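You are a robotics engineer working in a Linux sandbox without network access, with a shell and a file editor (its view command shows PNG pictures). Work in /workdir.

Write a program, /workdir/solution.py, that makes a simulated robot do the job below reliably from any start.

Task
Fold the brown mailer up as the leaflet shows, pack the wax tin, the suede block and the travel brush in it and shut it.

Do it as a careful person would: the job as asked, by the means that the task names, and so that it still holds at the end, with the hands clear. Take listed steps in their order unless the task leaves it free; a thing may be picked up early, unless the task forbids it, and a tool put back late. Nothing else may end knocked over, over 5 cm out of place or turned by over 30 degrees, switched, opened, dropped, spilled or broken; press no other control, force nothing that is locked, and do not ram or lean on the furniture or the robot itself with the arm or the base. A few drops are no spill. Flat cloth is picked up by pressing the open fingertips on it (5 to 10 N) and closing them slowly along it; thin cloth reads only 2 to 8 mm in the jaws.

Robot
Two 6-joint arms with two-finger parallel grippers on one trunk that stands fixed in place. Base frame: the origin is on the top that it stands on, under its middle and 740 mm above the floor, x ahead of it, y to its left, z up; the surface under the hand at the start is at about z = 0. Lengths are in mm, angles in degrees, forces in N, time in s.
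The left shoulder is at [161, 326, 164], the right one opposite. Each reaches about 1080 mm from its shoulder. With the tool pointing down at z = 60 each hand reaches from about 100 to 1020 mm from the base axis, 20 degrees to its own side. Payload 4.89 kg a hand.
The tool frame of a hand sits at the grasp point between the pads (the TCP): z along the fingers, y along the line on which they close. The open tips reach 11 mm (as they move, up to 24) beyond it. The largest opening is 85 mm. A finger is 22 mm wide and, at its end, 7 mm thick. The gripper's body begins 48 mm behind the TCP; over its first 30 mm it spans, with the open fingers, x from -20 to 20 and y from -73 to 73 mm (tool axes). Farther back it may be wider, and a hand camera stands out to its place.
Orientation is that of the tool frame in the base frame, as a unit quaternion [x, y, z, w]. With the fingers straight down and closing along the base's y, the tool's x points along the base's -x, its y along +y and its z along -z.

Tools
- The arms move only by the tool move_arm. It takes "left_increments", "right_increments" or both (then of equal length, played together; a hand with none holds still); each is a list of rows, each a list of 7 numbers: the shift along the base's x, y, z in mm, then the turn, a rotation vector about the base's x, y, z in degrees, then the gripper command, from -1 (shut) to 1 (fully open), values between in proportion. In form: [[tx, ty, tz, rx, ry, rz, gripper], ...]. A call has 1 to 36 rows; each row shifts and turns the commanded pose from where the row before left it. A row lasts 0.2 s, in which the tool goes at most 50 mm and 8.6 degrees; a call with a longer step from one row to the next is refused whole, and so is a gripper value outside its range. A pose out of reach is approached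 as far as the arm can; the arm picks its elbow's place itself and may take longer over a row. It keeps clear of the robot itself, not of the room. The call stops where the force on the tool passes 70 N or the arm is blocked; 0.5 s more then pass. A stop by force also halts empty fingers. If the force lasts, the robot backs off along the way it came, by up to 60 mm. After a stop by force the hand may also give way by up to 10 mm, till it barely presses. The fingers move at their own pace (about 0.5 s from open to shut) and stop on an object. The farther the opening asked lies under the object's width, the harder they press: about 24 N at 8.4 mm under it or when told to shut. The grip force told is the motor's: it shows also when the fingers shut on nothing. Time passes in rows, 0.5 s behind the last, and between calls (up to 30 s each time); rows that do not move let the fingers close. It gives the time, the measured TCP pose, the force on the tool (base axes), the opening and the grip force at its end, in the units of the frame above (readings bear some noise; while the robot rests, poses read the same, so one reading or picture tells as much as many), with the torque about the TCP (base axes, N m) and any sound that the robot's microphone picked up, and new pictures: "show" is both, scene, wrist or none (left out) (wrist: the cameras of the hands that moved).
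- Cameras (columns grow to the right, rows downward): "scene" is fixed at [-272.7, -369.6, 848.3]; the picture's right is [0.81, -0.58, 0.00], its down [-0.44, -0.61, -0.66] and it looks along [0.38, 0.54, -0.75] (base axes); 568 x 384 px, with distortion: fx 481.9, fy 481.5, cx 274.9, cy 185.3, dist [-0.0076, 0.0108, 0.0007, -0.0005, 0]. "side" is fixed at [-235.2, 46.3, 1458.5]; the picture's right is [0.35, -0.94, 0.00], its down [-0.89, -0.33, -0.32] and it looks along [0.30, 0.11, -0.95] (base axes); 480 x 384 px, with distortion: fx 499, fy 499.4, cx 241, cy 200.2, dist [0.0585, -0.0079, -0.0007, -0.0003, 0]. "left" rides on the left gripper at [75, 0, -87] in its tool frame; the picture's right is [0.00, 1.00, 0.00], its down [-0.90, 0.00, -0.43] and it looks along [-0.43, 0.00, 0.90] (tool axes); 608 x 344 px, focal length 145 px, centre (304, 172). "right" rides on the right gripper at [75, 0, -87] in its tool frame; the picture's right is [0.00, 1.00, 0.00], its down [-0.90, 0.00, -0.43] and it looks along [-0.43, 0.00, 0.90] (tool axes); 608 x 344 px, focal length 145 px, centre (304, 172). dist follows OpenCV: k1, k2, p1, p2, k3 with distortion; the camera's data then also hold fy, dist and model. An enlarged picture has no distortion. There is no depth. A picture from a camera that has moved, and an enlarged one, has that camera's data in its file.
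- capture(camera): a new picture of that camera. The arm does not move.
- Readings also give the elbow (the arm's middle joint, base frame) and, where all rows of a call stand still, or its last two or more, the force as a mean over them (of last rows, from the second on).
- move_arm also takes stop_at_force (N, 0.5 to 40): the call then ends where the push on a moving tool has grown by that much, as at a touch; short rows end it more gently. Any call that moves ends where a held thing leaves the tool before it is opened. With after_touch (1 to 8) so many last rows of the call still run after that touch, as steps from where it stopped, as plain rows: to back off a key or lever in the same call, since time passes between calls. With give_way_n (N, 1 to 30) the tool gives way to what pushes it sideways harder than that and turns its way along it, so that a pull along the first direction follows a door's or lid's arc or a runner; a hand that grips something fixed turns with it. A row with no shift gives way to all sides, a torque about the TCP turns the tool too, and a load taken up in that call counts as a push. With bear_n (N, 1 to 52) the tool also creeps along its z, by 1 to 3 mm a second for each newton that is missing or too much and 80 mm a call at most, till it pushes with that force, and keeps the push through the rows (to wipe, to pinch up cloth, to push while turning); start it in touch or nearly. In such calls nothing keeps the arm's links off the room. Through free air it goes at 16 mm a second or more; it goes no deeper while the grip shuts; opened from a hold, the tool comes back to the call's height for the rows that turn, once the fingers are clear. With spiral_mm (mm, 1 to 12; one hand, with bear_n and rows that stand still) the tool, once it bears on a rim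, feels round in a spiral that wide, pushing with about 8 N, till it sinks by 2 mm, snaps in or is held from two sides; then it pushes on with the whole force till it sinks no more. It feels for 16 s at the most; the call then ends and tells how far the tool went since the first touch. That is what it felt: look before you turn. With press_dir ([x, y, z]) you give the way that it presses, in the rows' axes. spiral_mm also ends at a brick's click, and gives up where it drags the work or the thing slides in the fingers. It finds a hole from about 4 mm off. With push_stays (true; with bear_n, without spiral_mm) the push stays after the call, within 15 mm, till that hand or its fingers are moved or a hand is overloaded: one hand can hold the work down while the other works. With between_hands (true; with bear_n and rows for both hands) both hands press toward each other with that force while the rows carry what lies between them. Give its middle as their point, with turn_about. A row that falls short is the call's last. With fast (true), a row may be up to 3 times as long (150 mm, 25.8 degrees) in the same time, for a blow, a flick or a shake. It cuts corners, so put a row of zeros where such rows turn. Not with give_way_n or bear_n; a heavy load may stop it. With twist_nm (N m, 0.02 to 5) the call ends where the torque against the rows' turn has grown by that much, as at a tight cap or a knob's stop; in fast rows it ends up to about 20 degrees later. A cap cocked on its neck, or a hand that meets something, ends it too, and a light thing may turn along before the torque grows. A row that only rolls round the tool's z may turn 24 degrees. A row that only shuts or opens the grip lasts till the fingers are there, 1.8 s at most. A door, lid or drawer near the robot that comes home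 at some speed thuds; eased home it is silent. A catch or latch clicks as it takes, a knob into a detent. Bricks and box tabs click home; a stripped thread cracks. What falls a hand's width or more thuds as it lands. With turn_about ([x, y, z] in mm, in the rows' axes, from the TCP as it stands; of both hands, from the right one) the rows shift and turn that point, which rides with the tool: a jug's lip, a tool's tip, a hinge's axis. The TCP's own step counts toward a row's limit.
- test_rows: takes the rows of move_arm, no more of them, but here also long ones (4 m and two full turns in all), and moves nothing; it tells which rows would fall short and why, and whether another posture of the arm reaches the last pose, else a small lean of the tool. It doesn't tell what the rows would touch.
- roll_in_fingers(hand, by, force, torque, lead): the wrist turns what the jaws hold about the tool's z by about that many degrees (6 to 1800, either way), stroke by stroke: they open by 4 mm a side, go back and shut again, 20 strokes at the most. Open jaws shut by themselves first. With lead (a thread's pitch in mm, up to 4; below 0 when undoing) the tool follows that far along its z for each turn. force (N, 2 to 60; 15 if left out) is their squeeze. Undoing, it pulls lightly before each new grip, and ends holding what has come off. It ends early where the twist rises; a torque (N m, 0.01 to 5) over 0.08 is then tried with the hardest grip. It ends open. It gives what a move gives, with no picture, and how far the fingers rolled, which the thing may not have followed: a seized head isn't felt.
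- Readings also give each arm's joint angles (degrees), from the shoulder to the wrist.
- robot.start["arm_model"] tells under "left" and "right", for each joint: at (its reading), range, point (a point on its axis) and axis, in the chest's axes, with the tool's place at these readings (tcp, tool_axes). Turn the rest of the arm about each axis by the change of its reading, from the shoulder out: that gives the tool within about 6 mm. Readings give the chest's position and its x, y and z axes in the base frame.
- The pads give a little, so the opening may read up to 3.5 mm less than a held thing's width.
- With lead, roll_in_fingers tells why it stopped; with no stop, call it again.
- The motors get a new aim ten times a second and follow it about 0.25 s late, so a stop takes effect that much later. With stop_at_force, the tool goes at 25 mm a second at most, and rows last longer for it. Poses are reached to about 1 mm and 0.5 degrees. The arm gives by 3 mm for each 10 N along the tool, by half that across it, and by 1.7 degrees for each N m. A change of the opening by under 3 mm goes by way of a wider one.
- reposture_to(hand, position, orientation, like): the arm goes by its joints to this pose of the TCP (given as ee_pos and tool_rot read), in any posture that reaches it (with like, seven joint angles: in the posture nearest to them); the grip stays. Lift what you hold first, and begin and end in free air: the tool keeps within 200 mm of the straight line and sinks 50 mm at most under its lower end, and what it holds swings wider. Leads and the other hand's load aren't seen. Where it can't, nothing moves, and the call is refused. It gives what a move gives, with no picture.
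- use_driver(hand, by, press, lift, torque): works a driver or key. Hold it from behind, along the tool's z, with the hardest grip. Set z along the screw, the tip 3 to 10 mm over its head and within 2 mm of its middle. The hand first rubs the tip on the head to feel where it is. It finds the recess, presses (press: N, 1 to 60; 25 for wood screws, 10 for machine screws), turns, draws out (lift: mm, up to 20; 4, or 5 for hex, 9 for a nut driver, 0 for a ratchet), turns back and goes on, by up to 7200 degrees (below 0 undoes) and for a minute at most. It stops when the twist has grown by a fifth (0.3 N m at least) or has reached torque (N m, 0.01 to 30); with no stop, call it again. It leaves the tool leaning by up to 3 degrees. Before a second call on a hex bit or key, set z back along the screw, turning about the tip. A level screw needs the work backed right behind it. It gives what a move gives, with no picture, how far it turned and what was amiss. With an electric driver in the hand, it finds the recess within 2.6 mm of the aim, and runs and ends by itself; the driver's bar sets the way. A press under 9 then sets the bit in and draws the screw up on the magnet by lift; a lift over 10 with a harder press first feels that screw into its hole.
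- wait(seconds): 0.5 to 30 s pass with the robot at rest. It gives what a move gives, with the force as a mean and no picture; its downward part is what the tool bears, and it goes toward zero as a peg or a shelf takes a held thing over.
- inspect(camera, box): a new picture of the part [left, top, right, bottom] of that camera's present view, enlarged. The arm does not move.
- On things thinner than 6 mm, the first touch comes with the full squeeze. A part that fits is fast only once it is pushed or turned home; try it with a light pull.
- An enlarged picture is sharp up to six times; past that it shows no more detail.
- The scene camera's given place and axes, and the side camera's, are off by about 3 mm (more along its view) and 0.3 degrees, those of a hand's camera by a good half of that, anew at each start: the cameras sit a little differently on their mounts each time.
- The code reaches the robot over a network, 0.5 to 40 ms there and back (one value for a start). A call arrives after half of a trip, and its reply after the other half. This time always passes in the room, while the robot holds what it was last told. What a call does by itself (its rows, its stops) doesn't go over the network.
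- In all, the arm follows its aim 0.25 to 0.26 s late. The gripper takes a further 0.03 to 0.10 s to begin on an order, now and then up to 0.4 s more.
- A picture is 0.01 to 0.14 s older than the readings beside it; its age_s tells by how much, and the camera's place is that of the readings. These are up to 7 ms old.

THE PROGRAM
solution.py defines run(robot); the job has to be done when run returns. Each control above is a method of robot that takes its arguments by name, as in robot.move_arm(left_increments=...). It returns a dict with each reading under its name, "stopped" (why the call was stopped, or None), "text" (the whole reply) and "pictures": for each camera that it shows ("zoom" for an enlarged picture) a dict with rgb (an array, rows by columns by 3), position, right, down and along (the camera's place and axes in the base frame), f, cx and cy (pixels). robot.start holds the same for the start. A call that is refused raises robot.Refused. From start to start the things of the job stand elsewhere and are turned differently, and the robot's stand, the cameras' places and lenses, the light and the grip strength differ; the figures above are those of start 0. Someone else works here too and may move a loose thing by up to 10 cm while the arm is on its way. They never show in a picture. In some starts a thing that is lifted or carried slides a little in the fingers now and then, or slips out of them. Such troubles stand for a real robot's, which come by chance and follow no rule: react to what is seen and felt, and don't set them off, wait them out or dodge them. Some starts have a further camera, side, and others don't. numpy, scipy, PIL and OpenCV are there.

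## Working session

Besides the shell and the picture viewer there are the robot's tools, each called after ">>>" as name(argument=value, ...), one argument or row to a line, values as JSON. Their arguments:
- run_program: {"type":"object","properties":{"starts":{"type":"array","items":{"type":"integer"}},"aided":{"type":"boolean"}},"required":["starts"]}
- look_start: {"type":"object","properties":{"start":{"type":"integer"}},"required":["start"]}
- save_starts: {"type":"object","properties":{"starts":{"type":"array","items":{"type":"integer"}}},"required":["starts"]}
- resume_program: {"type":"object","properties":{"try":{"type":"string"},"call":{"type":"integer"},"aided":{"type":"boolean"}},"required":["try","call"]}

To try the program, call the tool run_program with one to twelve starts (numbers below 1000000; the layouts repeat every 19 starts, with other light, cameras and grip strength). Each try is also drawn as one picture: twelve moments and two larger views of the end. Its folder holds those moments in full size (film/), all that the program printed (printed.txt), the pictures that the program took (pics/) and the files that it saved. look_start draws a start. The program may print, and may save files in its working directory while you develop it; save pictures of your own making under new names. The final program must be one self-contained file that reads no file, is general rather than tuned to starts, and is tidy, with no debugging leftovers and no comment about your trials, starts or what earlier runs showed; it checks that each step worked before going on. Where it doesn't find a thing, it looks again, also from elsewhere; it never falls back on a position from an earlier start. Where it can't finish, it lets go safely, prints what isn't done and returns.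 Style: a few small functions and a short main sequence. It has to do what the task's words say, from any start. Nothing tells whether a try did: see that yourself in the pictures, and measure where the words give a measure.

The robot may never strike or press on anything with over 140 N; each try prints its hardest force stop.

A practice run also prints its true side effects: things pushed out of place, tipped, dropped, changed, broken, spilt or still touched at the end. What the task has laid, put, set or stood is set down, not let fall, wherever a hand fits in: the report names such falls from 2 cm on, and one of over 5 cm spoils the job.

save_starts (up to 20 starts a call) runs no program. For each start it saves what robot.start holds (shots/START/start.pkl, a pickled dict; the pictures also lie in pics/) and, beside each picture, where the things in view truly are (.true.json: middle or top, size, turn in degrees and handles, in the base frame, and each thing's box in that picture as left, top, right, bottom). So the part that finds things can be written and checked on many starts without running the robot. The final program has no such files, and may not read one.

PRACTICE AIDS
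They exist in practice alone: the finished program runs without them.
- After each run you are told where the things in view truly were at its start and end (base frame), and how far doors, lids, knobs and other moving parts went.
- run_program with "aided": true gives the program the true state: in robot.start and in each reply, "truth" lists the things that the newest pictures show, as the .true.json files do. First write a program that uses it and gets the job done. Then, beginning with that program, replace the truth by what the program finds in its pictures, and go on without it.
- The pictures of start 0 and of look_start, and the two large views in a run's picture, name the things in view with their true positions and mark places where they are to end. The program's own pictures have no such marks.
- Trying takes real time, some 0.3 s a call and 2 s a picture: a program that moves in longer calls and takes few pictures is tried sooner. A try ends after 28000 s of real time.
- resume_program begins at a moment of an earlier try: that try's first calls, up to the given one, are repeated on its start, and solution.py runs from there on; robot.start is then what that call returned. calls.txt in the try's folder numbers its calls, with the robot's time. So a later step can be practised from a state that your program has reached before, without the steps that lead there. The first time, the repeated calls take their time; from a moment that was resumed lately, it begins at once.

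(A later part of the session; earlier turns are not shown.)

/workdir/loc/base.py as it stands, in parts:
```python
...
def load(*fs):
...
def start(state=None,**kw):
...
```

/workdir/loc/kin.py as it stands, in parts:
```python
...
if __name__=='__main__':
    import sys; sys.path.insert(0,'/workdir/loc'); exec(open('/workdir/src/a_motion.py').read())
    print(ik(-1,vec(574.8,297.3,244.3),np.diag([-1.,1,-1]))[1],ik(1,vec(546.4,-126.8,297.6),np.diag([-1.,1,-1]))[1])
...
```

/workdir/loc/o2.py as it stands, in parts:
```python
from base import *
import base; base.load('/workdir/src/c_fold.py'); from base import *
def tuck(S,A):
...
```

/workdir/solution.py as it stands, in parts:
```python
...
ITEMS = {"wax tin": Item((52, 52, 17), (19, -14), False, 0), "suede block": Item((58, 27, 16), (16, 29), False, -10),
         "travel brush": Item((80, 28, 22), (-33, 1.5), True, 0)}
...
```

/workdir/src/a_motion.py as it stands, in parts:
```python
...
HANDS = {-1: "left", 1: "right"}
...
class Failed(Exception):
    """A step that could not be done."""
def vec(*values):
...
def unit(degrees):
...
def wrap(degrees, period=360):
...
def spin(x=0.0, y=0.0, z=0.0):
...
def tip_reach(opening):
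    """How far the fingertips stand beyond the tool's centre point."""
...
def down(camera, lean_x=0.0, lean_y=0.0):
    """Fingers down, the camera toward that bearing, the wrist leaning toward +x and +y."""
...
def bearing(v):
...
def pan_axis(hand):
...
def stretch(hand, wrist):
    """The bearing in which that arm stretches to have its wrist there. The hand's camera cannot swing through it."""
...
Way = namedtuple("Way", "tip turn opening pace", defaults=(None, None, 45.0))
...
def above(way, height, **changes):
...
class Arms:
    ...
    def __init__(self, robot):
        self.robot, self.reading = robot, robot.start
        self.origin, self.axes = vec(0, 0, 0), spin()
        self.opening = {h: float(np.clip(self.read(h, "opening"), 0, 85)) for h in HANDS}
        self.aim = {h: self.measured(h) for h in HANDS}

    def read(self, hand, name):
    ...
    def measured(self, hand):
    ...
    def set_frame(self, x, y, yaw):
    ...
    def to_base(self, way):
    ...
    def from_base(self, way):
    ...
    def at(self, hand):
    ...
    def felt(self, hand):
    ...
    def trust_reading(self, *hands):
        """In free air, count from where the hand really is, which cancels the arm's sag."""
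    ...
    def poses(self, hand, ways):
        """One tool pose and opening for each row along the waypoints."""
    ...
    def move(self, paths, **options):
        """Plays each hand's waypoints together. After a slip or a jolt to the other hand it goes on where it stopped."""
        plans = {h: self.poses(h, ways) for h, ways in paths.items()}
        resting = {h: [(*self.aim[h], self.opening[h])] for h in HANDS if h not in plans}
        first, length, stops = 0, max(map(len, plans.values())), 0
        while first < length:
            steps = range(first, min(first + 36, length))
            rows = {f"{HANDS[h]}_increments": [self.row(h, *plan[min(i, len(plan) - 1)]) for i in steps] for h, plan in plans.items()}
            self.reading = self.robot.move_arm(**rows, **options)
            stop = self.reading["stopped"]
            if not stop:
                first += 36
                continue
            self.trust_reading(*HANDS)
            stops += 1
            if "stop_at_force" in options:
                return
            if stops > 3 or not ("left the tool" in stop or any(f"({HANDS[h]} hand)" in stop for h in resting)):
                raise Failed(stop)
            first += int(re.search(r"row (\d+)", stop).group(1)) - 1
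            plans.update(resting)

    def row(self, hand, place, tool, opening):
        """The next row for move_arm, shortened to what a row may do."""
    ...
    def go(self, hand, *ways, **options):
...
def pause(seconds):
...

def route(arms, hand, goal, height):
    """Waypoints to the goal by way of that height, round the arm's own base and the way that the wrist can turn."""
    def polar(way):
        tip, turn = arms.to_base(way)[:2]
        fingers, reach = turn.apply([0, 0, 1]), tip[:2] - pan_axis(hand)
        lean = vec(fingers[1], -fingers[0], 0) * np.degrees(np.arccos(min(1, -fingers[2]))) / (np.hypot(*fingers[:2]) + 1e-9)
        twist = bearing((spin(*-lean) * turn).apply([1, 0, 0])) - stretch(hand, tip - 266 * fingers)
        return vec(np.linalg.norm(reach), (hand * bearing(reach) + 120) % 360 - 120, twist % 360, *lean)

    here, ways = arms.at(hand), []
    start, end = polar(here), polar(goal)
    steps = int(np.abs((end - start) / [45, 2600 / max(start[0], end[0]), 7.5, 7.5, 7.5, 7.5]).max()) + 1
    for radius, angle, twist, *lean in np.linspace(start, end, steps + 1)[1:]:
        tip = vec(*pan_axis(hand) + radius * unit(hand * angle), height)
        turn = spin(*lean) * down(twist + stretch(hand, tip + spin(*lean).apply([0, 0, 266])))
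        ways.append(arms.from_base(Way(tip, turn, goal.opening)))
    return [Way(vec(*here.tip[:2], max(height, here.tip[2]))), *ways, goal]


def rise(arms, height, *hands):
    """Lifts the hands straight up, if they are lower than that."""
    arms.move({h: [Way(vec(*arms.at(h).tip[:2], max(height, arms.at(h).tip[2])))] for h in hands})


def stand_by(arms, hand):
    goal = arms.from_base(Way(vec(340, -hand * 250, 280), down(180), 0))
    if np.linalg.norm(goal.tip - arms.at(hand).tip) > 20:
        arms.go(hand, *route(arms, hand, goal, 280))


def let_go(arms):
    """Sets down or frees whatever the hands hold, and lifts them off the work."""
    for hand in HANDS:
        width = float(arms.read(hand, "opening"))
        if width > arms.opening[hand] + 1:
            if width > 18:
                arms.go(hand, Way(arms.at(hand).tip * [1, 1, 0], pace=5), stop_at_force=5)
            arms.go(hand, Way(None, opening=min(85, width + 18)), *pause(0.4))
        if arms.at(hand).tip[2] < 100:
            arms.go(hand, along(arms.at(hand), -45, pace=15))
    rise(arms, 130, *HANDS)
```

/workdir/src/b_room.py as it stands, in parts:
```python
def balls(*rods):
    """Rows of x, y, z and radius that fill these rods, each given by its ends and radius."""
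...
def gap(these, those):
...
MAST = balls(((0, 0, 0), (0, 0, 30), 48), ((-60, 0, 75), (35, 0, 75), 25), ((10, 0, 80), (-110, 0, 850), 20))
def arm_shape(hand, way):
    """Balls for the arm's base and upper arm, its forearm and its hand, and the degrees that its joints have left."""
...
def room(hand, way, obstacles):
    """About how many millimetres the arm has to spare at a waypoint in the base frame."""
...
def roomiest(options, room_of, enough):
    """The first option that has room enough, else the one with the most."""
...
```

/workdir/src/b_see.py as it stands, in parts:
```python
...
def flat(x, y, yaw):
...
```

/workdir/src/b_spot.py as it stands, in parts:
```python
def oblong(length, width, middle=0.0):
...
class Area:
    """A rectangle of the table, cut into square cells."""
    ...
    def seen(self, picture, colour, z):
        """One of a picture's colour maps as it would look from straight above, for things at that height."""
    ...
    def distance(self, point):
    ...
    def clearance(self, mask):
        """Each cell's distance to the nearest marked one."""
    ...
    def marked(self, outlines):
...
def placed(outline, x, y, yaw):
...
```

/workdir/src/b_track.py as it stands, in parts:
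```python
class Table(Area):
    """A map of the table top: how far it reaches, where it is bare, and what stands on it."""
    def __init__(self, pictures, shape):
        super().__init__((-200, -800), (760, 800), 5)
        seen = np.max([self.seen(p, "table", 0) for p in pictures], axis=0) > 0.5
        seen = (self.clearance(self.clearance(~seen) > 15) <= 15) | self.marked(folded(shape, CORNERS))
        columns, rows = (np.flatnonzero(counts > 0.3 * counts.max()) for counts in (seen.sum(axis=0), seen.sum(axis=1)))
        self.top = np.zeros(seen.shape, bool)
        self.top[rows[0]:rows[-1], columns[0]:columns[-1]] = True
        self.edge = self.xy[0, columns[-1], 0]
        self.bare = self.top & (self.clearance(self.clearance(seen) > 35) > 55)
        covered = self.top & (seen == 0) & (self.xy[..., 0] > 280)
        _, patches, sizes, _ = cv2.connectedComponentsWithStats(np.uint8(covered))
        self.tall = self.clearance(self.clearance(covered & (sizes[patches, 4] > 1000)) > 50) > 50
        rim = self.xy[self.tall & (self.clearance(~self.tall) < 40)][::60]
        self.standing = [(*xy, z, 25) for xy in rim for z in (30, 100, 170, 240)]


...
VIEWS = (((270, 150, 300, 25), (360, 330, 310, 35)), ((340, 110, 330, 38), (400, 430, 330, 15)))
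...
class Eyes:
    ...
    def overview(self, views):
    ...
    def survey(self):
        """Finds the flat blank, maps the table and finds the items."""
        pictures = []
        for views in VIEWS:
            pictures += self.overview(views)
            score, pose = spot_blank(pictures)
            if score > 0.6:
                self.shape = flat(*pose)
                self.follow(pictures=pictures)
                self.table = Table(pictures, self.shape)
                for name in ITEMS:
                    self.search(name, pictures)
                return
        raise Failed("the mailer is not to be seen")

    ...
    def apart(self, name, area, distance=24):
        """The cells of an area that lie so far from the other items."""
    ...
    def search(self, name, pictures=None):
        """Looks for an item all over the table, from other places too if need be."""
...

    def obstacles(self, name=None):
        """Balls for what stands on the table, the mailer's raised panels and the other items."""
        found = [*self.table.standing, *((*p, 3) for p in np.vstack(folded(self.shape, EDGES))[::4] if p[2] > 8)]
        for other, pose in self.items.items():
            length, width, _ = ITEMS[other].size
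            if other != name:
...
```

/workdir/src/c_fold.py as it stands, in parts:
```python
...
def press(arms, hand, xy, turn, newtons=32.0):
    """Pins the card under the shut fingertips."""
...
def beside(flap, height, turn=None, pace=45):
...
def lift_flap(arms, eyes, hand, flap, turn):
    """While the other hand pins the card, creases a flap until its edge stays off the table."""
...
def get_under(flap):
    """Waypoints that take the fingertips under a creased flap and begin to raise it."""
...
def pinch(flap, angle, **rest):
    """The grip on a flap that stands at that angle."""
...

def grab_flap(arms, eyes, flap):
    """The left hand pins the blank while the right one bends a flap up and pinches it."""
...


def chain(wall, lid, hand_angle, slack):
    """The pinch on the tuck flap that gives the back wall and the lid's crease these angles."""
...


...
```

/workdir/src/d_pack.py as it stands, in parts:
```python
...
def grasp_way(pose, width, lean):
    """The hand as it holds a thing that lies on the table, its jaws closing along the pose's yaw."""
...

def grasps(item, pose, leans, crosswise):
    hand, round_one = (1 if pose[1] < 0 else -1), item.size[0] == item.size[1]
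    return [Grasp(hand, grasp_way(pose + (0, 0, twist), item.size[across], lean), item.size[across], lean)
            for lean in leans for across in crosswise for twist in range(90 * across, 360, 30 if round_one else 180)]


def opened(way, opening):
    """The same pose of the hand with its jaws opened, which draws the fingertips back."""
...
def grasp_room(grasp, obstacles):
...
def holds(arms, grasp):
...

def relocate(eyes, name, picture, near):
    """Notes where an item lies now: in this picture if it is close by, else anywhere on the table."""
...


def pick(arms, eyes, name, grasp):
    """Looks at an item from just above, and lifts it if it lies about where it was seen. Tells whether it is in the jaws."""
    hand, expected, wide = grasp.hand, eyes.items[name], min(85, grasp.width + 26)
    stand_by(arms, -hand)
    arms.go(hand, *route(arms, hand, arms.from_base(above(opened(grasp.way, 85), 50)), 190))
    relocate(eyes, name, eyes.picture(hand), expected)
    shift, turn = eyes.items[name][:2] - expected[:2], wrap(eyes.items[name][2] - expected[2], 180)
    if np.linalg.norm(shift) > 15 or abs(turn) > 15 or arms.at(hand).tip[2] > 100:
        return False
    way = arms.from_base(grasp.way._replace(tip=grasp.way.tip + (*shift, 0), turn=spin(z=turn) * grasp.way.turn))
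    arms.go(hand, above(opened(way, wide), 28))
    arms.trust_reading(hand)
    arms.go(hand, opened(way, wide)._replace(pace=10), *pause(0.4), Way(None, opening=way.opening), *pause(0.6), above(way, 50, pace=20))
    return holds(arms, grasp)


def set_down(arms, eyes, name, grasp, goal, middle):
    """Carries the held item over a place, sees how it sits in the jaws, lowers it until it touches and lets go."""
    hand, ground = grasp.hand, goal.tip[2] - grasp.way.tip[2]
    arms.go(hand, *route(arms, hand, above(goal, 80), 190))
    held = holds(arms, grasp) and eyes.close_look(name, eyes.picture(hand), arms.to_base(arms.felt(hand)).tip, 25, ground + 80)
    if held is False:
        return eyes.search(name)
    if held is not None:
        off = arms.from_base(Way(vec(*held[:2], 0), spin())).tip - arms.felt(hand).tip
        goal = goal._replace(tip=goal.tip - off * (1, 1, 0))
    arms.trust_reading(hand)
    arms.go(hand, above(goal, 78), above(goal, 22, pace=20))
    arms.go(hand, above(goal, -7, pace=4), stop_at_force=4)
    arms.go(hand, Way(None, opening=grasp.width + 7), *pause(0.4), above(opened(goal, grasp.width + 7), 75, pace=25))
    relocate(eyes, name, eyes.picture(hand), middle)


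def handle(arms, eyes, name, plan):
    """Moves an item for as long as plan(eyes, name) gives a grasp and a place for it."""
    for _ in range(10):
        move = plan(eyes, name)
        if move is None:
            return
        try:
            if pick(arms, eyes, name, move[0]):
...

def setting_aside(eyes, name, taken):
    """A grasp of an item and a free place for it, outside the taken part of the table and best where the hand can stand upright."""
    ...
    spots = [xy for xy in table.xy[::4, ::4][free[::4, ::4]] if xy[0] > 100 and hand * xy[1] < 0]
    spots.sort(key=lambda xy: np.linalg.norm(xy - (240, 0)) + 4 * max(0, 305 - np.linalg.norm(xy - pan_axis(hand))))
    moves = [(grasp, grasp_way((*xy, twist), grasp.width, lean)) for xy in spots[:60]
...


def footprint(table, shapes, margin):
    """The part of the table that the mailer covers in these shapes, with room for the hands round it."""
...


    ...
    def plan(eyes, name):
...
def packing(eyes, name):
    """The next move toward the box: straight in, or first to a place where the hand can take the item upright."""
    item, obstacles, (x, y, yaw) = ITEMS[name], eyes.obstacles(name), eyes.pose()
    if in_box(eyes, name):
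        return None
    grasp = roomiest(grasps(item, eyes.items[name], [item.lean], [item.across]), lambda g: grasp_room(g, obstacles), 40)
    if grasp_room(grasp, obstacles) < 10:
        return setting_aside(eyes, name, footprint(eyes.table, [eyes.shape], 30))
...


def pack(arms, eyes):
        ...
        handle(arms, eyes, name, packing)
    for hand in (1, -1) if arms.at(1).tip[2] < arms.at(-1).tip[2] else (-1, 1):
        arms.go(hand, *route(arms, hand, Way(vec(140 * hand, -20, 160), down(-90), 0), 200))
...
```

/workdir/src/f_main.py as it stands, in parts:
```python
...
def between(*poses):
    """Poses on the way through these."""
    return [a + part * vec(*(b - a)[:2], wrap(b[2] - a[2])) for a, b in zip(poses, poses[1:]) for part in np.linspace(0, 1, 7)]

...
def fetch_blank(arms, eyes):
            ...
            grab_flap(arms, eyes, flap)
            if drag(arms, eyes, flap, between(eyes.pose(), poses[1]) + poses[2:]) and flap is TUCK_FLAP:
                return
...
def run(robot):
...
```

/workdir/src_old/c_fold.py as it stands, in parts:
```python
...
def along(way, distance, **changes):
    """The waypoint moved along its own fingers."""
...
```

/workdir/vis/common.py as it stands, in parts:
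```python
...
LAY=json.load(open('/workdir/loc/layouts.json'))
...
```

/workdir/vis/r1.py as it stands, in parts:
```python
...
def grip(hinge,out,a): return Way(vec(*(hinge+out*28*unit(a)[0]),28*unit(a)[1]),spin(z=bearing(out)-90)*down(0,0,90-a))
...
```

```bash
cd /workdir; df -h . | tail -1; python3 - <<'E'
def sub(f,a,b):
    s=open(f).read(); assert a in s,(f,a); open(f,'w').write(s.replace(a,b))
f='src/a_motion.py'
sub(f,'''            self.trust_reading(*HANDS)
            stops += 1
''','''            stops, row = stops + 1, re.search(r"row (\\d+)", stop)
            first += int(row.group(1)) - 1 if row else 0
            self.opening.update({h: plan[min(first, len(plan) - 1)][2] for h, plan in plans.items()})
            self.trust_reading(*HANDS)
''')
sub(f,'''            first += int(re.search(r"row (\\d+)", stop).group(1)) - 1
''','')
f='src/d_pack.py'
s=open(f).read(); a=s.index('def relocate'); b=s.index('def setting_aside')
s=s[:a]+'''def pick(arms, eyes, name, grasp):
    """Looks at an item from just above, and lifts it if it lies about where it was seen. Tells whether it is in the jaws."""
    hand, expected, wide = grasp.hand, eyes.items[name], min(85, grasp.width + 26)
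    stand_by(arms, -hand)
    arms.go(hand, *route(arms, hand, arms.from_base(above(opened(grasp.way, 85), 50)), 190))
    if not eyes.relocate(name, hand, expected):
        return False
    shift, turn = eyes.items[name][:2] - expected[:2], wrap(eyes.items[name][2] - expected[2], 180)
    if np.linalg.norm(shift) > 18 or abs(turn) > 18:
        return False
    way = arms.from_base(grasp.way._replace(tip=grasp.way.tip + (*shift, 0), turn=spin(z=turn) * grasp.way.turn))
    arms.go(hand, above(opened(way, wide), 28))
    arms.trust_reading(hand)
    arms.go(hand, opened(way, wide)._replace(pace=10), *pause(0.4), Way(None, opening=way.opening), *pause(0.6), above(way, 50, pace=20))
    return holds(arms, grasp)


def set_down(arms, eyes, name, grasp, goal):
    """Carries the held item over a place, sees how it sits in the jaws, lowers it until it touches and lets go."""
    hand, ground = grasp.hand, goal.tip[2] - grasp.way.tip[2]
    arms.go(hand, *route(arms, hand, above(goal, 80), 190))
    if not holds(arms, grasp):
        eyes.search(name)
        return
    pictures, tip = [eyes.picture(h) for h in (hand, -hand)], arms.to_base(arms.felt(hand)).tip
    eyes.follow(pictures=pictures)
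    held = eyes.close_look(name, pictures[0], tip, 25, ground + 80)
    aim = goal if held is None else goal._replace(tip=goal.tip - arms.axes.inv().apply([*(held - tip)[:2], 0]))
    arms.trust_reading(hand)
    arms.go(hand, above(aim, 78), above(aim, 22, pace=20))
    arms.go(hand, above(aim, -7, pace=4), stop_at_force=4)
    arms.go(hand, Way(None, opening=grasp.width + 7), *pause(0.4), above(opened(aim, grasp.width + 7), 75, pace=25))
    eyes.relocate(name, hand, arms.to_base(goal).tip)


def handle(arms, eyes, name, plan):
    """Moves an item for as long as plan(eyes, name) gives a grasp and a place for it."""
    for _ in range(10):
        move = plan(eyes, name)
        if move is None:
            return
        try:
            if pick(arms, eyes, name, move[0]):
                set_down(arms, eyes, name, move[0], arms.from_base(move[1]))
        except Failed:
            let_go(arms)
    raise Failed(f"the {name} could not be moved")


'''+s[b:]
s=s.replace("for hand in (1, -1) if arms.at(1).tip[2] < arms.at(-1).tip[2] else (-1, 1):","for hand in sorted(HANDS, key=lambda h: arms.at(h).tip[2]):")
open(f,'w').write(s)
f='src/b_track.py'
sub(f,'''    def obstacles(''','''    def relocate(self, name, hand, near):
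        """Notes where an item lies now. Tells whether that hand saw it close by; else it is sought all over the table."""
        pose = self.close_look(name, self.picture(hand), near, 130)
        if pose is None:
            self.search(name)
        else:
            self.items[name] = pose
        return pose is not None

    def obstacles(''')
sub('src/f_main.py',"between(eyes.pose(), poses[1]) + poses[2:]","poses[1:]")
E
cat > vis/dry.py <<'E'
# kinematic dry run with perfect sight: clearances along every row
from common import *
import common,inspect,collections
NO=balls(((2000,0,0),(2000,0,10),1))
class Fake:
    Refused=KeyError
    def __init__(s,k):
        s.L=LAY[str(k)]; st=pickle.load(open(f'/workdir/shots/{k}/start.pkl','rb')); s.start=st; s.P={h:[np.array(st[n+'_ee_pos']),Rotation.from_quat(st[n+'_tool_rot']),85.] for h,n in HANDS.items()}
        s.worst={}; s.t=0; s.held={-1:0,1:0}; s.leaf=NO; s.calls=0
        if s.L['leaf'] or s.L['box'][2]<0:
            l=s.L['leaf'] or {2:(455,335,-79),13:(465,385,-86),17:(470,350,-90)}[k]; s.l=l
            s.leaf=np.array([(*placed(np.array([[u,-96+z*.45]]),*l)[0],z,4) for u in range(-210,211,30) for z in range(5,266,26)])
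        else: s.l=None
    def move_arm(s,**kw):
        fs=[f.function for f in inspect.stack(0)]; fn=next(f for f in fs[1:] if f not in('move','go','press','bear','rise','push_till_click','stand_by','<dictcomp>'))+('.sb' if 'stand_by' in fs else ''); s.calls+=1
        n=len(next(v for k,v in kw.items() if 'incr' in k)); assert n<=36
        for i in range(n):
            for h,nm in HANDS.items():
                if nm+'_increments' in kw:
                    r=np.array(kw[nm+'_increments'][i]); assert np.linalg.norm(r[:3])<=50 and np.linalg.norm(r[3:6])<=8.6; p=s.P[h]; s.P[h]=[p[0]+r[:3],spin(*r[3:6])*p[1],(r[6]+1)*42.5]
            s.t+=.2
            if fn.split('.')[0] in CHECK:
                W={h:Way(p[0]+p[1].apply([0,0,tip_reach(p[2])]),p[1]) for h,p in s.P.items()}; S={h:arm_shape(h,w) for h,w in W.items()}; B={h:np.vstack(S[h][:3]) for h in S}
                v={'arms':gap(B[1],B[-1])}
                for h,nm in HANDS.items():
                    if nm+'_increments' in kw: v.update({nm[0]+'joint':2*S[h][3],nm[0]+'self':gap(S[h][0],S[h][2])-45,nm[0]+'mast':gap(B[h],MAST),nm[0]+'leaf':gap(S[h][2],s.leaf)})
                for k,x in v.items(): s.worst[fn,k]=min(s.worst.get((fn,k),99),x)
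        s.t+=.5; r={'stopped':None,'text':'click','time':s.t}
        for h,nm in HANDS.items():
            p=s.P[h]; tipz=(p[0]+p[1].apply([0,0,tip_reach(p[2])]))[2]
            o=p[2]+8.5 if fn in('pick','set_down') and p[2]>5 else 2. if fn in('grab_flap','drag','grab_flap.sb') and p[2]<1 else p[2]
            r.update({nm+'_ee_pos':p[0],nm+'_tool_rot':p[1].as_quat(),nm+'_opening':o,nm+'_ft_force':[0,0,max(0,3*(3-tipz))]})
        return r
CHECK='overview pick set_down grab_flap drag fold_back_wall pack let_go lift_flap'.split() if len(sys.argv)<3 else sys.argv[2].split(',')
class Perfect(Eyes):
    def __init__(s,arms): s.arms=arms; s.items={}
    def picture(s,h): return None
    def survey(s):
        R=s.arms.robot; s.overview(VIEWS[0]); s.shape=flat(*R.L['box']); s.follow(); s.items={n:vec(*R.L[k]) for n,k in zip(ITEMS,('tin','block','brush'))}; s.items['wax tin'][2]=0
        k=R.k; edge={11:320,14:320,15:320,16:275}.get(k,675); T=s.table=Table.__new__(Table); Area.__init__(T,(-200,-800),(760,800),5); T.edge=edge
        T.top=(T.xy[...,0]<edge)&(T.xy[...,1]<{8:550,11:600,16:555}.get(k,690))&(T.xy[...,1]>-700); T.tall=T.marked([placed(oblong(420,193),*R.l)] if R.l else [])>0; T.bare=T.top&~T.tall&(T.distance(pan_axis(1))>70)&(T.distance(pan_axis(-1))>70)
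        rim=T.xy[T.tall&(T.clearance(~T.tall)<40)][::60]; T.standing=[(*xy,z,25) for xy in rim for z in(30,100,170,240)]
    def follow(s,angles=(),pictures=None):
        if inspect.stack(0)[1].function=='lift_flap':
            s.flip=not getattr(s,'flip',False)
            if s.flip and s.shape[next(iter(angles))]<12: return s.shape
            s.flip=False
        s.shape.update(angles); s.seen=s.shape; s.arms.set_frame(*s.pose()); return s.shape
    def close_look(s,name,p,near,reach,base=0):
        if base>0: return None
        if inspect.stack(0)[2].function=='pick': s.g=inspect.stack(0)[2].frame.f_locals['grasp']; return s.items[name]
        yaw=s.items[name][2]+bearing(s.arms.measured(s.g.hand)[1].apply([0,1,0]))-bearing(s.g.way.turn.apply([0,1,0]))
        s.out.append(f"{name.split()[1]}{s.g.lean}/{grasp_room(s.g,s.obstacles(name)):.0f}"+('' if np.linalg.norm(near[:2]-s.pose()[:2])<60 else f">{near[0]:.0f},{near[1]:.0f}")); return vec(*near[:2],0 if name=='wax tin' else yaw)
def one(k):
    R=Fake(k); R.k=k; Perfect.out=[]; common.Eyes=Perfect; t=time.time(); common.print=lambda *a:Perfect.out.append('' if 'folded' in a[0] else str(a)); run(R)
    return f"{k} t{R.t:.0f} "+' '.join(Perfect.out)+' ! '+' '.join(f'{f}:{w}={v:.0f}' for (f,w),v in R.worst.items() if v<3)
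if __name__=='__main__':
    from multiprocessing import Pool
    for o in Pool(2).imap(one,range(19) if sys.argv[1]=='all' else map(int,sys.argv[1].split(','))): print(o)
E
cd vis; time python3 dry.py all 2>&1 | tail -30
```

```text
/dev/vda        252G  2.3G   79G   3% /
0 t506 tin0/22>400,-240 block-20/56>440,200 brush0/82>500,-200 tin0/53 block-20/24>120,100 block-10/14 brush0/82  ! 
1 t493 block-32/39>360,260 brush-20/34>420,-240 tin-32/30>120,-120 tin0/42 block-20/26>120,100 block-10/39 brush0/48  ! 
2 t493 brush0/26>360,-280 tin-32/45>420,-20 tin0/33 block-20/18>180,140 block-10/30 brush0/63  ! grab_flap:arms=-19 fold_back_wall:lmast=-1
3 t511 block-20/36>380,240 brush0/56>420,-240 tin-20/20>120,-100 tin0/45 block-20/21>120,100 block-10/14 brush0/79  ! 
4 t503 tin0/74>400,-240 block-20/18>360,280 brush-20/20>500,-200 tin0/53 block-20/24>120,100 block-10/14 brush0/82  ! 
5 t481 tin0/46>400,-240 block-20/28>460,220 brush0/82>500,-200 tin0/53 block-10/15 brush0/82  ! 
6 t489 tin0/62>400,-240 tin0/62 block-42/32>140,120 block-10/18 brush-32/45>460,-20 brush0/31  ! grab_flap:arms=-27
7 t516 tin-20/31>400,-240 block-32/37>580,20 brush-20/22>500,-200 tin0/53 block-32/35>140,120 block-10/34 brush0/82  ! 
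8 t482 tin-32/35>440,-220 block-20/47>360,220 tin0/66 block-10/16 brush0/44  ! grab_flap:arms=-47
9 t486 tin-20/39>400,-240 tin0/69 block-42/7>140,120 block-10/34 brush-20/16>460,-20 brush0/31  ! grab_flap:arms=-37 pick:lself=-2 set_down:lself=-7
10 t485 tin-20/48>400,-240 tin0/70 block-42/28>140,120 block-10/18 brush20/32>460,-20 brush0/31  ! 
11 t571 brush-20/28>260,340 tin-32/34>180,140 tin0/41 block-20/26>120,-100 block-10/39 brush-20/48>120,120 brush0/42  ! grab_flap:arms=-9
12 t496 block-42/32>500,160 brush0/39>420,-240 tin-20/41>120,-100 tin0/45 block-42/21>140,120 block-10/34 brush0/48  ! grab_flap:arms=-12
13 t510 tin0/50>460,-240 block-42/24>560,100 brush32/30>380,-320 tin0/60 block-42/26>140,120 block-10/18 brush0/66  ! 
14 t548 block-20/27>260,-640 tin-32/38>180,140 tin0/41 block-10/44 brush-32/16>120,120 brush0/42  ! grab_flap:arms=-7
15 t566 tin-20/67>260,320 brush-20/32>260,640 tin-20/47>180,140 tin0/41 block-20/32>120,-100 block-10/13 brush0/35  ! grab_flap:arms=-7
16 t650 tin-20/30>220,320 block-42/29>220,-640 brush-20/5>220,500 tin-20/35>120,100 tin0/44 block-10/54 brush-20/23>120,120 brush0/42  ! pick:lself=2 grab_flap:arms=-32 grab_flap:rself=2
17 t472 tin-32/31>120,-120 tin0/42 block-10/15 brush0/21  ! 
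18 t491 brush0/82>420,-240 tin-20/35>120,-100 tin0/45 block20/0>120,100 block-10/14 brush0/79  ! pick:lself=0
real	0m34.737s
user	1m1.222s
sys	0m2.139s
```

```bash
cd /workdir; python3 - <<'E'
def sub(f,a,b):
    s=open(f).read(); assert a in s,(f,a); open(f,'w').write(s.replace(a,b))
sub('src/d_pack.py',"np.linalg.norm(xy - (240, 0)) + 4 * max(","np.linalg.norm(xy - (300, -230 * hand)) + 2 * max(")
sub('vis/dry.py',"for k,x in v.items(): s.worst[fn,k]=min(s.worst.get((fn,k),99),x)","""for k,x in v.items():
                    if x<s.worst.get((fn,k),99): s.worst[fn,k]=x; s.why[fn,k]=f"({'+'.join(a[0] for a in kw if 'incr' in a)} c{s.calls} {i}/{n} L{W[-1].tip.round().astype(int)} R{W[1].tip.round().astype(int)})" if k=='arms' else ''""")
sub('vis/dry.py',"s.worst={};","s.worst={}; s.why={};")
sub('vis/dry.py',"f'{f}:{w}={v:.0f}'","f'{f}:{w}={v:.0f}{R.why[f,w]}'")
E
cd vis; python3 dry.py all 2>&1 | tail -30
```

```text
0 t504 tin0/22>340,-280 block-20/56>340,280 brush0/82>440,-240 tin0/48 block0/40>300,220 block-10/26 brush0/82  ! 
1 t487 block-42/32>340,280 brush-20/34>360,-280 tin-32/30>280,-200 tin0/36 block-10/21 brush0/63  ! 
2 t486 brush0/26>360,-280 tin-32/45>260,-220 tin0/23 block-20/18>300,220 block-10/43 brush0/63  ! grab_flap:arms=-19(l c12 24/29 L[315 -57 220] R[457 -55  60]) fold_back_wall:lmast=-1
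3 t501 block-20/36>340,260 brush0/56>360,-280 tin-32/37>280,-200 tin0/36 block-10/12 brush0/63  ! 
4 t505 tin0/74>340,-280 block-20/18>360,280 brush-20/20>440,-240 tin0/48 block-20/24>300,240 block-10/23 brush0/82  ! 
5 t479 tin0/46>340,-280 block-20/28>380,300 brush0/82>440,-240 tin0/48 block-10/29 brush0/82  ! 
6 t509 tin0/62>340,-280 tin0/48 block-42/32>300,240 block0/23>300,220 block-10/11 brush-32/45>300,-220 brush0/18  ! grab_flap:arms=-27(l c12 24/29 L[300  -8 220] R[442  -1  60])
7 t498 tin-20/31>340,-280 block-42/32>320,360 brush-20/22>440,-240 tin0/48 block-32/19>300,240 block-32/23>300,240 block-32/23>300,240 block-32/23>300,240 block-32/23>300,240 block-32/23>300,240 block-32/23>300,240 block-32/23>300,240 block-32/23>300,240 block-32/23>300,240 ('Not finished:', Failed('the suede block could not be moved')) ! set_down:lself=1
8 t500 tin-32/35>420,-240 block0/82>320,260 tin0/73 block0/31>300,220 block-10/30 brush0/44  ! grab_flap:arms=-47(l c23 20/25 L[ 229 -145  220] R[362 -94  60])
9 t439 tin-20/39>340,-280 tin0/48 block-42/7>300,240 block-32/25>300,240 block-32/25>300,240 block-32/25>300,240 block-32/25>300,240 block-32/25>300,240 block-32/25>300,240 block-32/25>300,240 block-32/25>300,240 block-32/25>300,240 ('Not finished:', Failed('the suede block could not be moved')) ! grab_flap:arms=-37(l c13 18/23 L[281  29 220] R[409  92  60]) pick:lself=-2 set_down:lself=-7
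10 t442 tin-20/48>340,-280 tin0/48 block-42/28>300,240 block0/17>300,220 block0/24>300,220 block0/24>300,220 block0/24>300,220 block0/24>300,220 block0/24>300,220 block0/24>300,220 block0/24>300,220 block0/24>300,220 ('Not finished:', Failed('the suede block could not be moved')) ! 
11 t580 brush-20/28>260,340 tin-32/34>260,180 tin0/47 block-32/17>260,-200 block-10/15 brush-20/48>260,200 brush0/27  ! grab_flap:arms=-9(r c23 13/30 L[ 199 -130   -7] R[ 275 -124   25])
12 t511 block-42/32>500,160 brush0/39>360,-280 tin-32/39>280,-200 tin0/36 block42/21>280,220 block-10/28 brush0/63  ! grab_flap:arms=-12(r c29 13/30 L[317 -16  -7] R[394   7  25])
13 t499 tin0/50>360,-320 block-20/49>280,280 brush32/30>460,-260 tin0/50 block-10/24 brush0/82  ! 
14 t576 block-20/27>260,-340 tin-32/38>260,180 tin0/47 block-32/54>260,-200 block-10/15 brush-32/16>260,200 brush0/27  ! grab_flap:arms=-7(r c23 13/30 L[135 -18  -8] R[215 -17  25])
15 t626 tin-20/67>260,320 brush-20/32>260,440 tin-32/47>260,180 tin0/47 block-32/55>260,-200 block0/35>260,-200 block-10/21 brush-20/43>260,200 brush0/27  ! grab_flap:arms=-7(r c32 13/30 L[  81 -141   -8] R[ 156 -167   25])
16 t672 tin-20/30>220,320 block-42/29>220,-640 brush-20/5>220,500 tin-20/35>220,160 tin0/41 block-10/54 brush-20/23>220,180 brush0/27  ! pick:lself=2 grab_flap:rself=2 grab_flap:arms=-32(r c48 13/30 L[  20 -187   -8] R[ 100 -189   25])
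17 t478 tin-32/31>300,-200 tin0/25 block-10/15 brush0/21  ! 
18 t488 brush0/82>360,-280 tin-32/44>280,-200 tin0/36 block20/0>280,200 block-10/12 brush0/63  ! pick:lself=0
```

```bash
cd /workdir; python3 - <<'E'
def sub(f,a,b):
    s=open(f).read(); assert a in s,(f,a); open(f,'w').write(s.replace(a,b))
f='src/c_fold.py'
s=open(f).read(); a=s.index('def grab_flap'); b=s.index('def chain')
s=s[:a]+'''def on_flap(flap, out, z, turn=None, pace=45):
    return Way(vec(*(flap.hinge + out * flap.out), z), turn, pace=pace)


def plan_grab(arms, flap, obstacles):
    """The right hand's turn for lifting a flap, and a pose for the left one that pins the card behind it."""
    turns = [down(bearing(flap.out) - swivel) for swivel in (0, 12)]
    turn = roomiest(turns, lambda turn: room(1, arms.to_base(beside(flap, 3, turn)), obstacles), 15)
    right = [part for way in (beside(flap, 60, turn), on_flap(flap, 6, 25, turn), pinch(flap, 58)) for part in arm_shape(1, arms.to_base(way))[:3]]
    leans = sorted(((x, y) for x in range(-24, 25, 12) for y in range(-24, 25, 12)), key=np.linalg.norm)
    pins = (Way(on_flap(flap, -behind, 3).tip + (aside, 0, 0), down(camera, *lean), 0)
            for lean in leans for behind in (70, 86) for aside in (-10, 25) for camera in range(0, 360, 45))
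    obstacles = np.vstack([obstacles, *right])
    return turn, roomiest(pins, lambda way: room(-1, arms.to_base(way), obstacles), 20)


def grab_flap(arms, eyes, flap):
    """The left hand pins the blank while the right one bends a flap up and pinches it."""
    planned, (turn, pin), grip = eyes.pose(), plan_grab(arms, flap, eyes.obstacles()), pinch(flap, 58, opening=34)
    stand_by(arms, 1)
    arms.go(-1, *route(arms, -1, above(pin, 45), 200))
    arms.go(1, *route(arms, 1, beside(flap, 60, turn), 90))
    eyes.follow()
    if np.abs(wrap(eyes.pose() - planned)).max() > 15:
        raise Failed("the blank has been moved")
    press(arms, -1, pin.tip[:2], pin.turn)
    lift_flap(arms, eyes, 1, flap, turn)
    arms.go(1, *get_under(flap), on_flap(flap, 6, 25, pace=10), *pause(0.4), on_flap(flap, 57, 35, pace=25), on_flap(flap, 65, 70), along(grip, -42))
    arms.trust_reading(1)
    arms.go(1, grip._replace(pace=15), Way(None, opening=0), *pause(0.4))
    if not 1 < arms.read(1, "opening") < 5:
        raise Failed(f"the {flap.crease} flap is not in the jaws")
    arms.go(-1, above(pin, 40))
    stand_by(arms, -1)


'''+s[b:]
open(f,'w').write(s)
f='src/d_pack.py'
s=open(f).read(); a=s.index('def setting_aside'); b=s.index('def footprint')
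s=s[:a]+'''def best_grasp(item, pose, lean, crosswise, obstacles):
    """The room at the roomiest grasp with that lean, and that grasp."""
    return max(((min(grasp_room(g, obstacles), 45), g) for g in grasps(item, pose, lean, crosswise)), key=lambda pair: pair[0])


def free_spots(eyes, name, hand, taken):
    """Places for an item on that hand's side and outside the taken part of the table, the handiest first."""
    table = eyes.table
    free = (table.clearance(taken) > ITEMS[name].size[0] / 2 + 8) & (table.clearance(~table.bare) > 42) & eyes.apart(name, table, 100)
    spots = [xy for xy in table.xy[::4, ::4][free[::4, ::4]] if 100 < xy[0] < 480 and hand * xy[1] < 0]
    return sorted(spots, key=lambda xy: np.linalg.norm(xy - (300, -230 * hand)) + 2 * max(0, 305 - np.linalg.norm(xy - pan_axis(hand))))[:40]


def setting_aside(eyes, name, taken):
    """A grasp of an item and a free place for it; if possible one from which it can go straight into the box."""
    def room_of(move):
        grasp, way = move
        space, yaw = grasp_room(grasp._replace(way=way), obstacles), bearing(way.turn.apply([0, 1, 0])) + 90 * (grasp.width != item.size[0])
        return space if space < 12 else min(space, max(12, best_grasp(item, vec(*way.tip[:2], yaw), item.lean, [item.across], obstacles)[0]))

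    item, obstacles = ITEMS[name], eyes.obstacles(name)
    picks = [best_grasp(item, eyes.items[name], lean, {item.across, True}, obstacles) for lean in (0, -20, 20, -32, 32, -42, 42)]
    picks = [grasp for space, grasp in picks if space >= min(15, max(pair[0] for pair in picks))]
    moves = [(grasp, grasp_way((*xy, twist), grasp.width, grasp.lean))
             for xy in free_spots(eyes, name, picks[0].hand, taken) for grasp in picks[:3] for twist in range(0, 360, 45)]
    if not moves:
        raise Failed(f"there is no free place for the {name}")
    return roomiest(moves, room_of, 20)


'''+s[b:]
s=s.replace("def grasps(item, pose, leans, crosswise):","def grasps(item, pose, lean, crosswise):").replace("            for lean in leans for across in crosswise","            for across in crosswise")
s=s.replace('''    item, obstacles, (x, y, yaw) = ITEMS[name], eyes.obstacles(name), eyes.pose()
''','''    item, (x, y, yaw) = ITEMS[name], eyes.pose()
''').replace('''    grasp = roomiest(grasps(item, eyes.items[name], [item.lean], [item.across]), lambda g: grasp_room(g, obstacles), 40)
    if grasp_room(grasp, obstacles) < 10:''','''    space, grasp = best_grasp(item, eyes.items[name], item.lean, [item.across], eyes.obstacles(name))
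    if space < 10:''')
open(f,'w').write(s)
sub('src/b_track.py',"(*xy, z, 25) for xy in rim for z in (30, 100, 170, 240)","(*xy, z, 15) for xy in rim for z in (20, 75, 130, 185, 240)")
sub('vis/dry.py',"(*xy,z,25) for xy in rim for z in(30,100,170,240)","(*xy, z, 15) for xy in rim for z in (20, 75, 130, 185, 240)")
sub('vis/dry.py','''f"{k} t{R.t:.0f} "''','''f"{k} t{R.t:.0f} c{time.time()-t:.0f} "''')
E
cd vis; python3 dry.py all 2>&1 | tail -30
```

```text
0 t489 c2 tin0/22>340,-280 block-20/56>360,260 brush0/82>440,-240 tin0/48 block-10/30 brush0/82  ! 
1 t503 c3 block-42/32>340,280 brush-20/34>360,-280 tin-32/30>280,-200 tin0/36 block-10/30 brush0/63  ! 
2 t491 c3 brush0/26>360,-280 tin-32/45>260,-220 tin0/23 block-20/18>300,220 block-10/43 brush0/63  ! fold_back_wall:lmast=-1
3 t501 c3 block20/56>340,260 brush0/56>360,-280 tin-32/46>280,-200 tin0/36 block-10/44 brush0/63  ! 
4 t497 c3 tin0/74>340,-280 block0/25>340,540 brush-20/20>440,-240 tin0/48 block-10/30 brush0/82  ! 
5 t485 c2 tin0/46>340,-280 block-20/28>380,300 brush0/82>440,-240 tin0/48 block-10/29 brush0/82  ! 
6 t496 c4 tin0/62>340,-280 tin0/48 block-42/32>260,240 block-10/21 brush-32/45>300,-240 brush0/37  ! 
7 t515 c3 tin-20/56>340,-280 block-32/37>360,520 brush-20/22>440,-240 tin0/48 block-10/36 brush0/82  ! set_down:lmast=-17
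8 t486 c3 tin-32/38>420,-240 block0/82>320,260 tin0/73 block-10/23 brush0/44  ! 
9 t510 c3 tin-20/67>340,-280 tin0/48 block-32/8>220,220 block-10/23 brush-20/16>300,-240 brush0/37  ! pick:lself=2 set_down:lself=-1
10 t494 c4 tin-20/48>340,-280 tin0/48 block-42/32>260,240 block-10/21 brush20/32>300,-240 brush0/37  ! 
11 t586 c4 brush-20/28>260,340 tin-32/34>260,180 tin0/47 block-20/26>260,-220 block-10/31 brush-20/48>260,200 brush0/27  ! 
12 t511 c4 block-20/27>280,620 brush0/39>360,-280 tin-32/39>280,-200 tin0/36 block-10/30 brush0/63  ! set_down:lleaf=-8
13 t506 c2 tin0/50>360,-320 block-20/49>300,280 brush32/30>460,-260 tin0/50 block-10/27 brush0/82  ! 
14 t575 c3 block-20/27>260,-640 tin-32/38>260,180 tin0/47 block-10/44 brush-32/16>260,200 brush0/27  ! 
15 t564 c6 tin0/80>260,640 brush-20/32>260,340 tin0/35 block20/32>260,-220 block-10/26 brush-20/48>260,200 brush0/27  ! 
16 t660 c6 tin-20/40>220,320 block-42/29>220,-640 brush-20/5>220,440 tin-20/35>220,160 tin0/41 block-10/54 brush-32/42>220,180 brush0/27  ! pick:lself=2 grab_flap:lmast=-23 grab_flap:arms=-18(r c33 6/36 L[  20 -187   48] R[ 330 -241   90]) grab_flap:rself=2 grab_flap.sb:lmast=-16
17 t475 c2 tin-32/32>300,-200 tin0/25 block-10/15 brush0/21  ! 
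18 t498 c3 brush0/82>360,-280 tin-32/44>280,-200 tin0/36 block20/0>240,180 block-10/31 brush0/63  ! pick:lself=0
```

```bash
cd /workdir; python3 - <<'E'
def sub(f,a,b):
    s=open(f).read(); assert a in s,(f,a); open(f,'w').write(s.replace(a,b))
f='src/a_motion.py'
s=open(f).read(); a=s.index('def route'); b=s.index('def rise'); c=s.index('def stand_by'); d=s.index('def let_go')
stand=s[c:d]; s=s[:a]+s[b:c]+s[d:]
s=s.replace('''        self.origin, self.axes = vec(0, 0, 0), spin()
''','''        self.origin, self.axes, self.standing = vec(0, 0, 0), spin(), []
''')
open(f,'w').write(s)
open('src/b_room.py','a').write('''

def polar_path(hand, here, goal, height, wider):
    """Waypoints in the base frame, at one height, round the arm's own base and the way that the wrist can turn."""
    def polar(way):
        fingers, reach = way.turn.apply([0, 0, 1]), way.tip[:2] - pan_axis(hand)
        lean = vec(fingers[1], -fingers[0], 0) * np.degrees(np.arccos(min(1, -fingers[2]))) / (np.hypot(*fingers[:2]) + 1e-9)
        twist = bearing((spin(*-lean) * way.turn).apply([1, 0, 0])) - stretch(hand, way.tip - 266 * fingers)
        return vec(np.linalg.norm(reach), (hand * bearing(reach) + 120) % 360 - 120, twist % 360, *lean)

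    start, end, ways = polar(here), polar(goal), []
    steps = int(np.abs((end - start) / [45, 2600 / max(start[0], end[0]), 7.5, 7.5, 7.5, 7.5]).max()) + 1
    for part in np.linspace(0, 1, steps + 1)[1:]:
        radius, angle, twist, *lean = start + part * (end - start)
        tip = vec(*pan_axis(hand) + (radius + wider * np.sin(np.pi * part)) * unit(hand * angle), height)
        ways.append(Way(tip, spin(*lean) * down(twist + stretch(hand, tip + spin(*lean).apply([0, 0, 266]))), goal.opening))
    return ways


def route(arms, hand, goal, height):
    """Waypoints to the goal at that height, or higher or wider where the other arm or something tall is in the way."""
    here, obstacles = arms.at(hand), np.vstack([*arm_shape(-hand, arms.to_base(arms.at(-hand)))[:3], *arms.standing])
    paths = (polar_path(hand, arms.to_base(here), arms.to_base(goal), height + higher, wider) for higher in (0, 100) for wider in (0, 50, -50, 100, -100))
    path = roomiest(paths, lambda ways: min(room(hand, way, obstacles) for way in ways), 10)
    return [Way(vec(*here.tip[:2], max(path[0].tip[2], here.tip[2]))), *map(arms.from_base, path), goal]


'''+stand.rstrip()+'\n')
sub('src/b_track.py','''                self.table = Table(pictures, self.shape)
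''','''                self.table = Table(pictures, self.shape)
                self.arms.standing = self.table.standing
''')
sub('src/c_fold.py',"above(pin, 45), 200)","above(pin, 45), 100)")
sub('vis/dry.py',"T.standing=[","s.arms.standing=T.standing=[")
E
cd vis; python3 dry.py all 2>&1 | tail -30
```

```text
0 t490 c3 tin0/22>340,-280 block-20/56>360,260 brush0/82>440,-240 tin0/48 block-10/30 brush0/82  ! 
1 t503 c5 block-42/32>340,280 brush-20/34>360,-280 tin-32/30>280,-200 tin0/36 block-10/30 brush0/63  ! 
2 t491 c3 brush0/26>360,-280 tin-32/45>260,-220 tin0/23 block-20/18>300,220 block-10/43 brush0/63  ! fold_back_wall:lmast=-1
3 t501 c4 block20/56>340,260 brush0/56>360,-280 tin-32/46>280,-200 tin0/36 block-10/44 brush0/63  ! 
4 t497 c5 tin0/74>340,-280 block0/25>340,540 brush-20/20>440,-240 tin0/48 block-10/30 brush0/82  ! 
5 t485 c3 tin0/46>340,-280 block-20/28>380,300 brush0/82>440,-240 tin0/48 block-10/29 brush0/82  ! 
6 t496 c6 tin0/62>340,-280 tin0/48 block-42/32>260,240 block-10/21 brush-32/45>300,-240 brush0/37  ! 
7 t516 c5 tin-20/56>340,-280 block-32/37>360,520 brush-20/22>440,-240 tin0/48 block-10/36 brush0/82  ! 
8 t485 c4 tin-32/38>420,-240 block0/82>320,260 tin0/73 block-10/23 brush0/44  ! 
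9 t510 c5 tin-20/67>340,-280 tin0/48 block-32/8>220,220 block-10/23 brush-20/16>300,-240 brush0/37  ! pick:lself=2 set_down:lself=-1
10 t494 c5 tin-20/48>340,-280 tin0/48 block-42/32>260,240 block-10/21 brush20/32>300,-240 brush0/37  ! 
11 t585 c6 brush-20/28>260,340 tin-32/34>260,180 tin0/47 block-20/26>260,-220 block-10/31 brush-20/48>260,200 brush0/27  ! 
12 t513 c6 block-20/27>280,620 brush0/39>360,-280 tin-32/39>280,-200 tin0/36 block-10/30 brush0/63  ! 
13 t506 c3 tin0/50>360,-320 block-20/49>300,280 brush32/30>460,-260 tin0/50 block-10/27 brush0/82  ! 
14 t575 c4 block-20/27>260,-640 tin-32/38>260,180 tin0/47 block-10/44 brush-32/16>260,200 brush0/27  ! 
15 t563 c6 tin0/80>260,640 brush-20/32>260,340 tin0/35 block20/32>260,-220 block-10/26 brush-20/48>260,200 brush0/27  ! 
16 t661 c6 tin-20/40>220,320 block-42/29>220,-640 brush-20/5>220,440 tin-20/35>220,160 tin0/41 block-10/54 brush-32/42>220,180 brush0/27  ! pick:lself=2 grab_flap:lmast=-4 grab_flap:arms=-18(r c33 6/36 L[  20 -187   48] R[ 330 -241   90]) grab_flap:rself=2 grab_flap.sb:lmast=3
17 t475 c3 tin-32/32>300,-200 tin0/25 block-10/15 brush0/21  ! grab_flap:lleaf=3
18 t498 c4 brush0/82>360,-280 tin-32/44>280,-200 tin0/36 block20/0>240,180 block-10/31 brush0/63  ! pick:lself=0
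```

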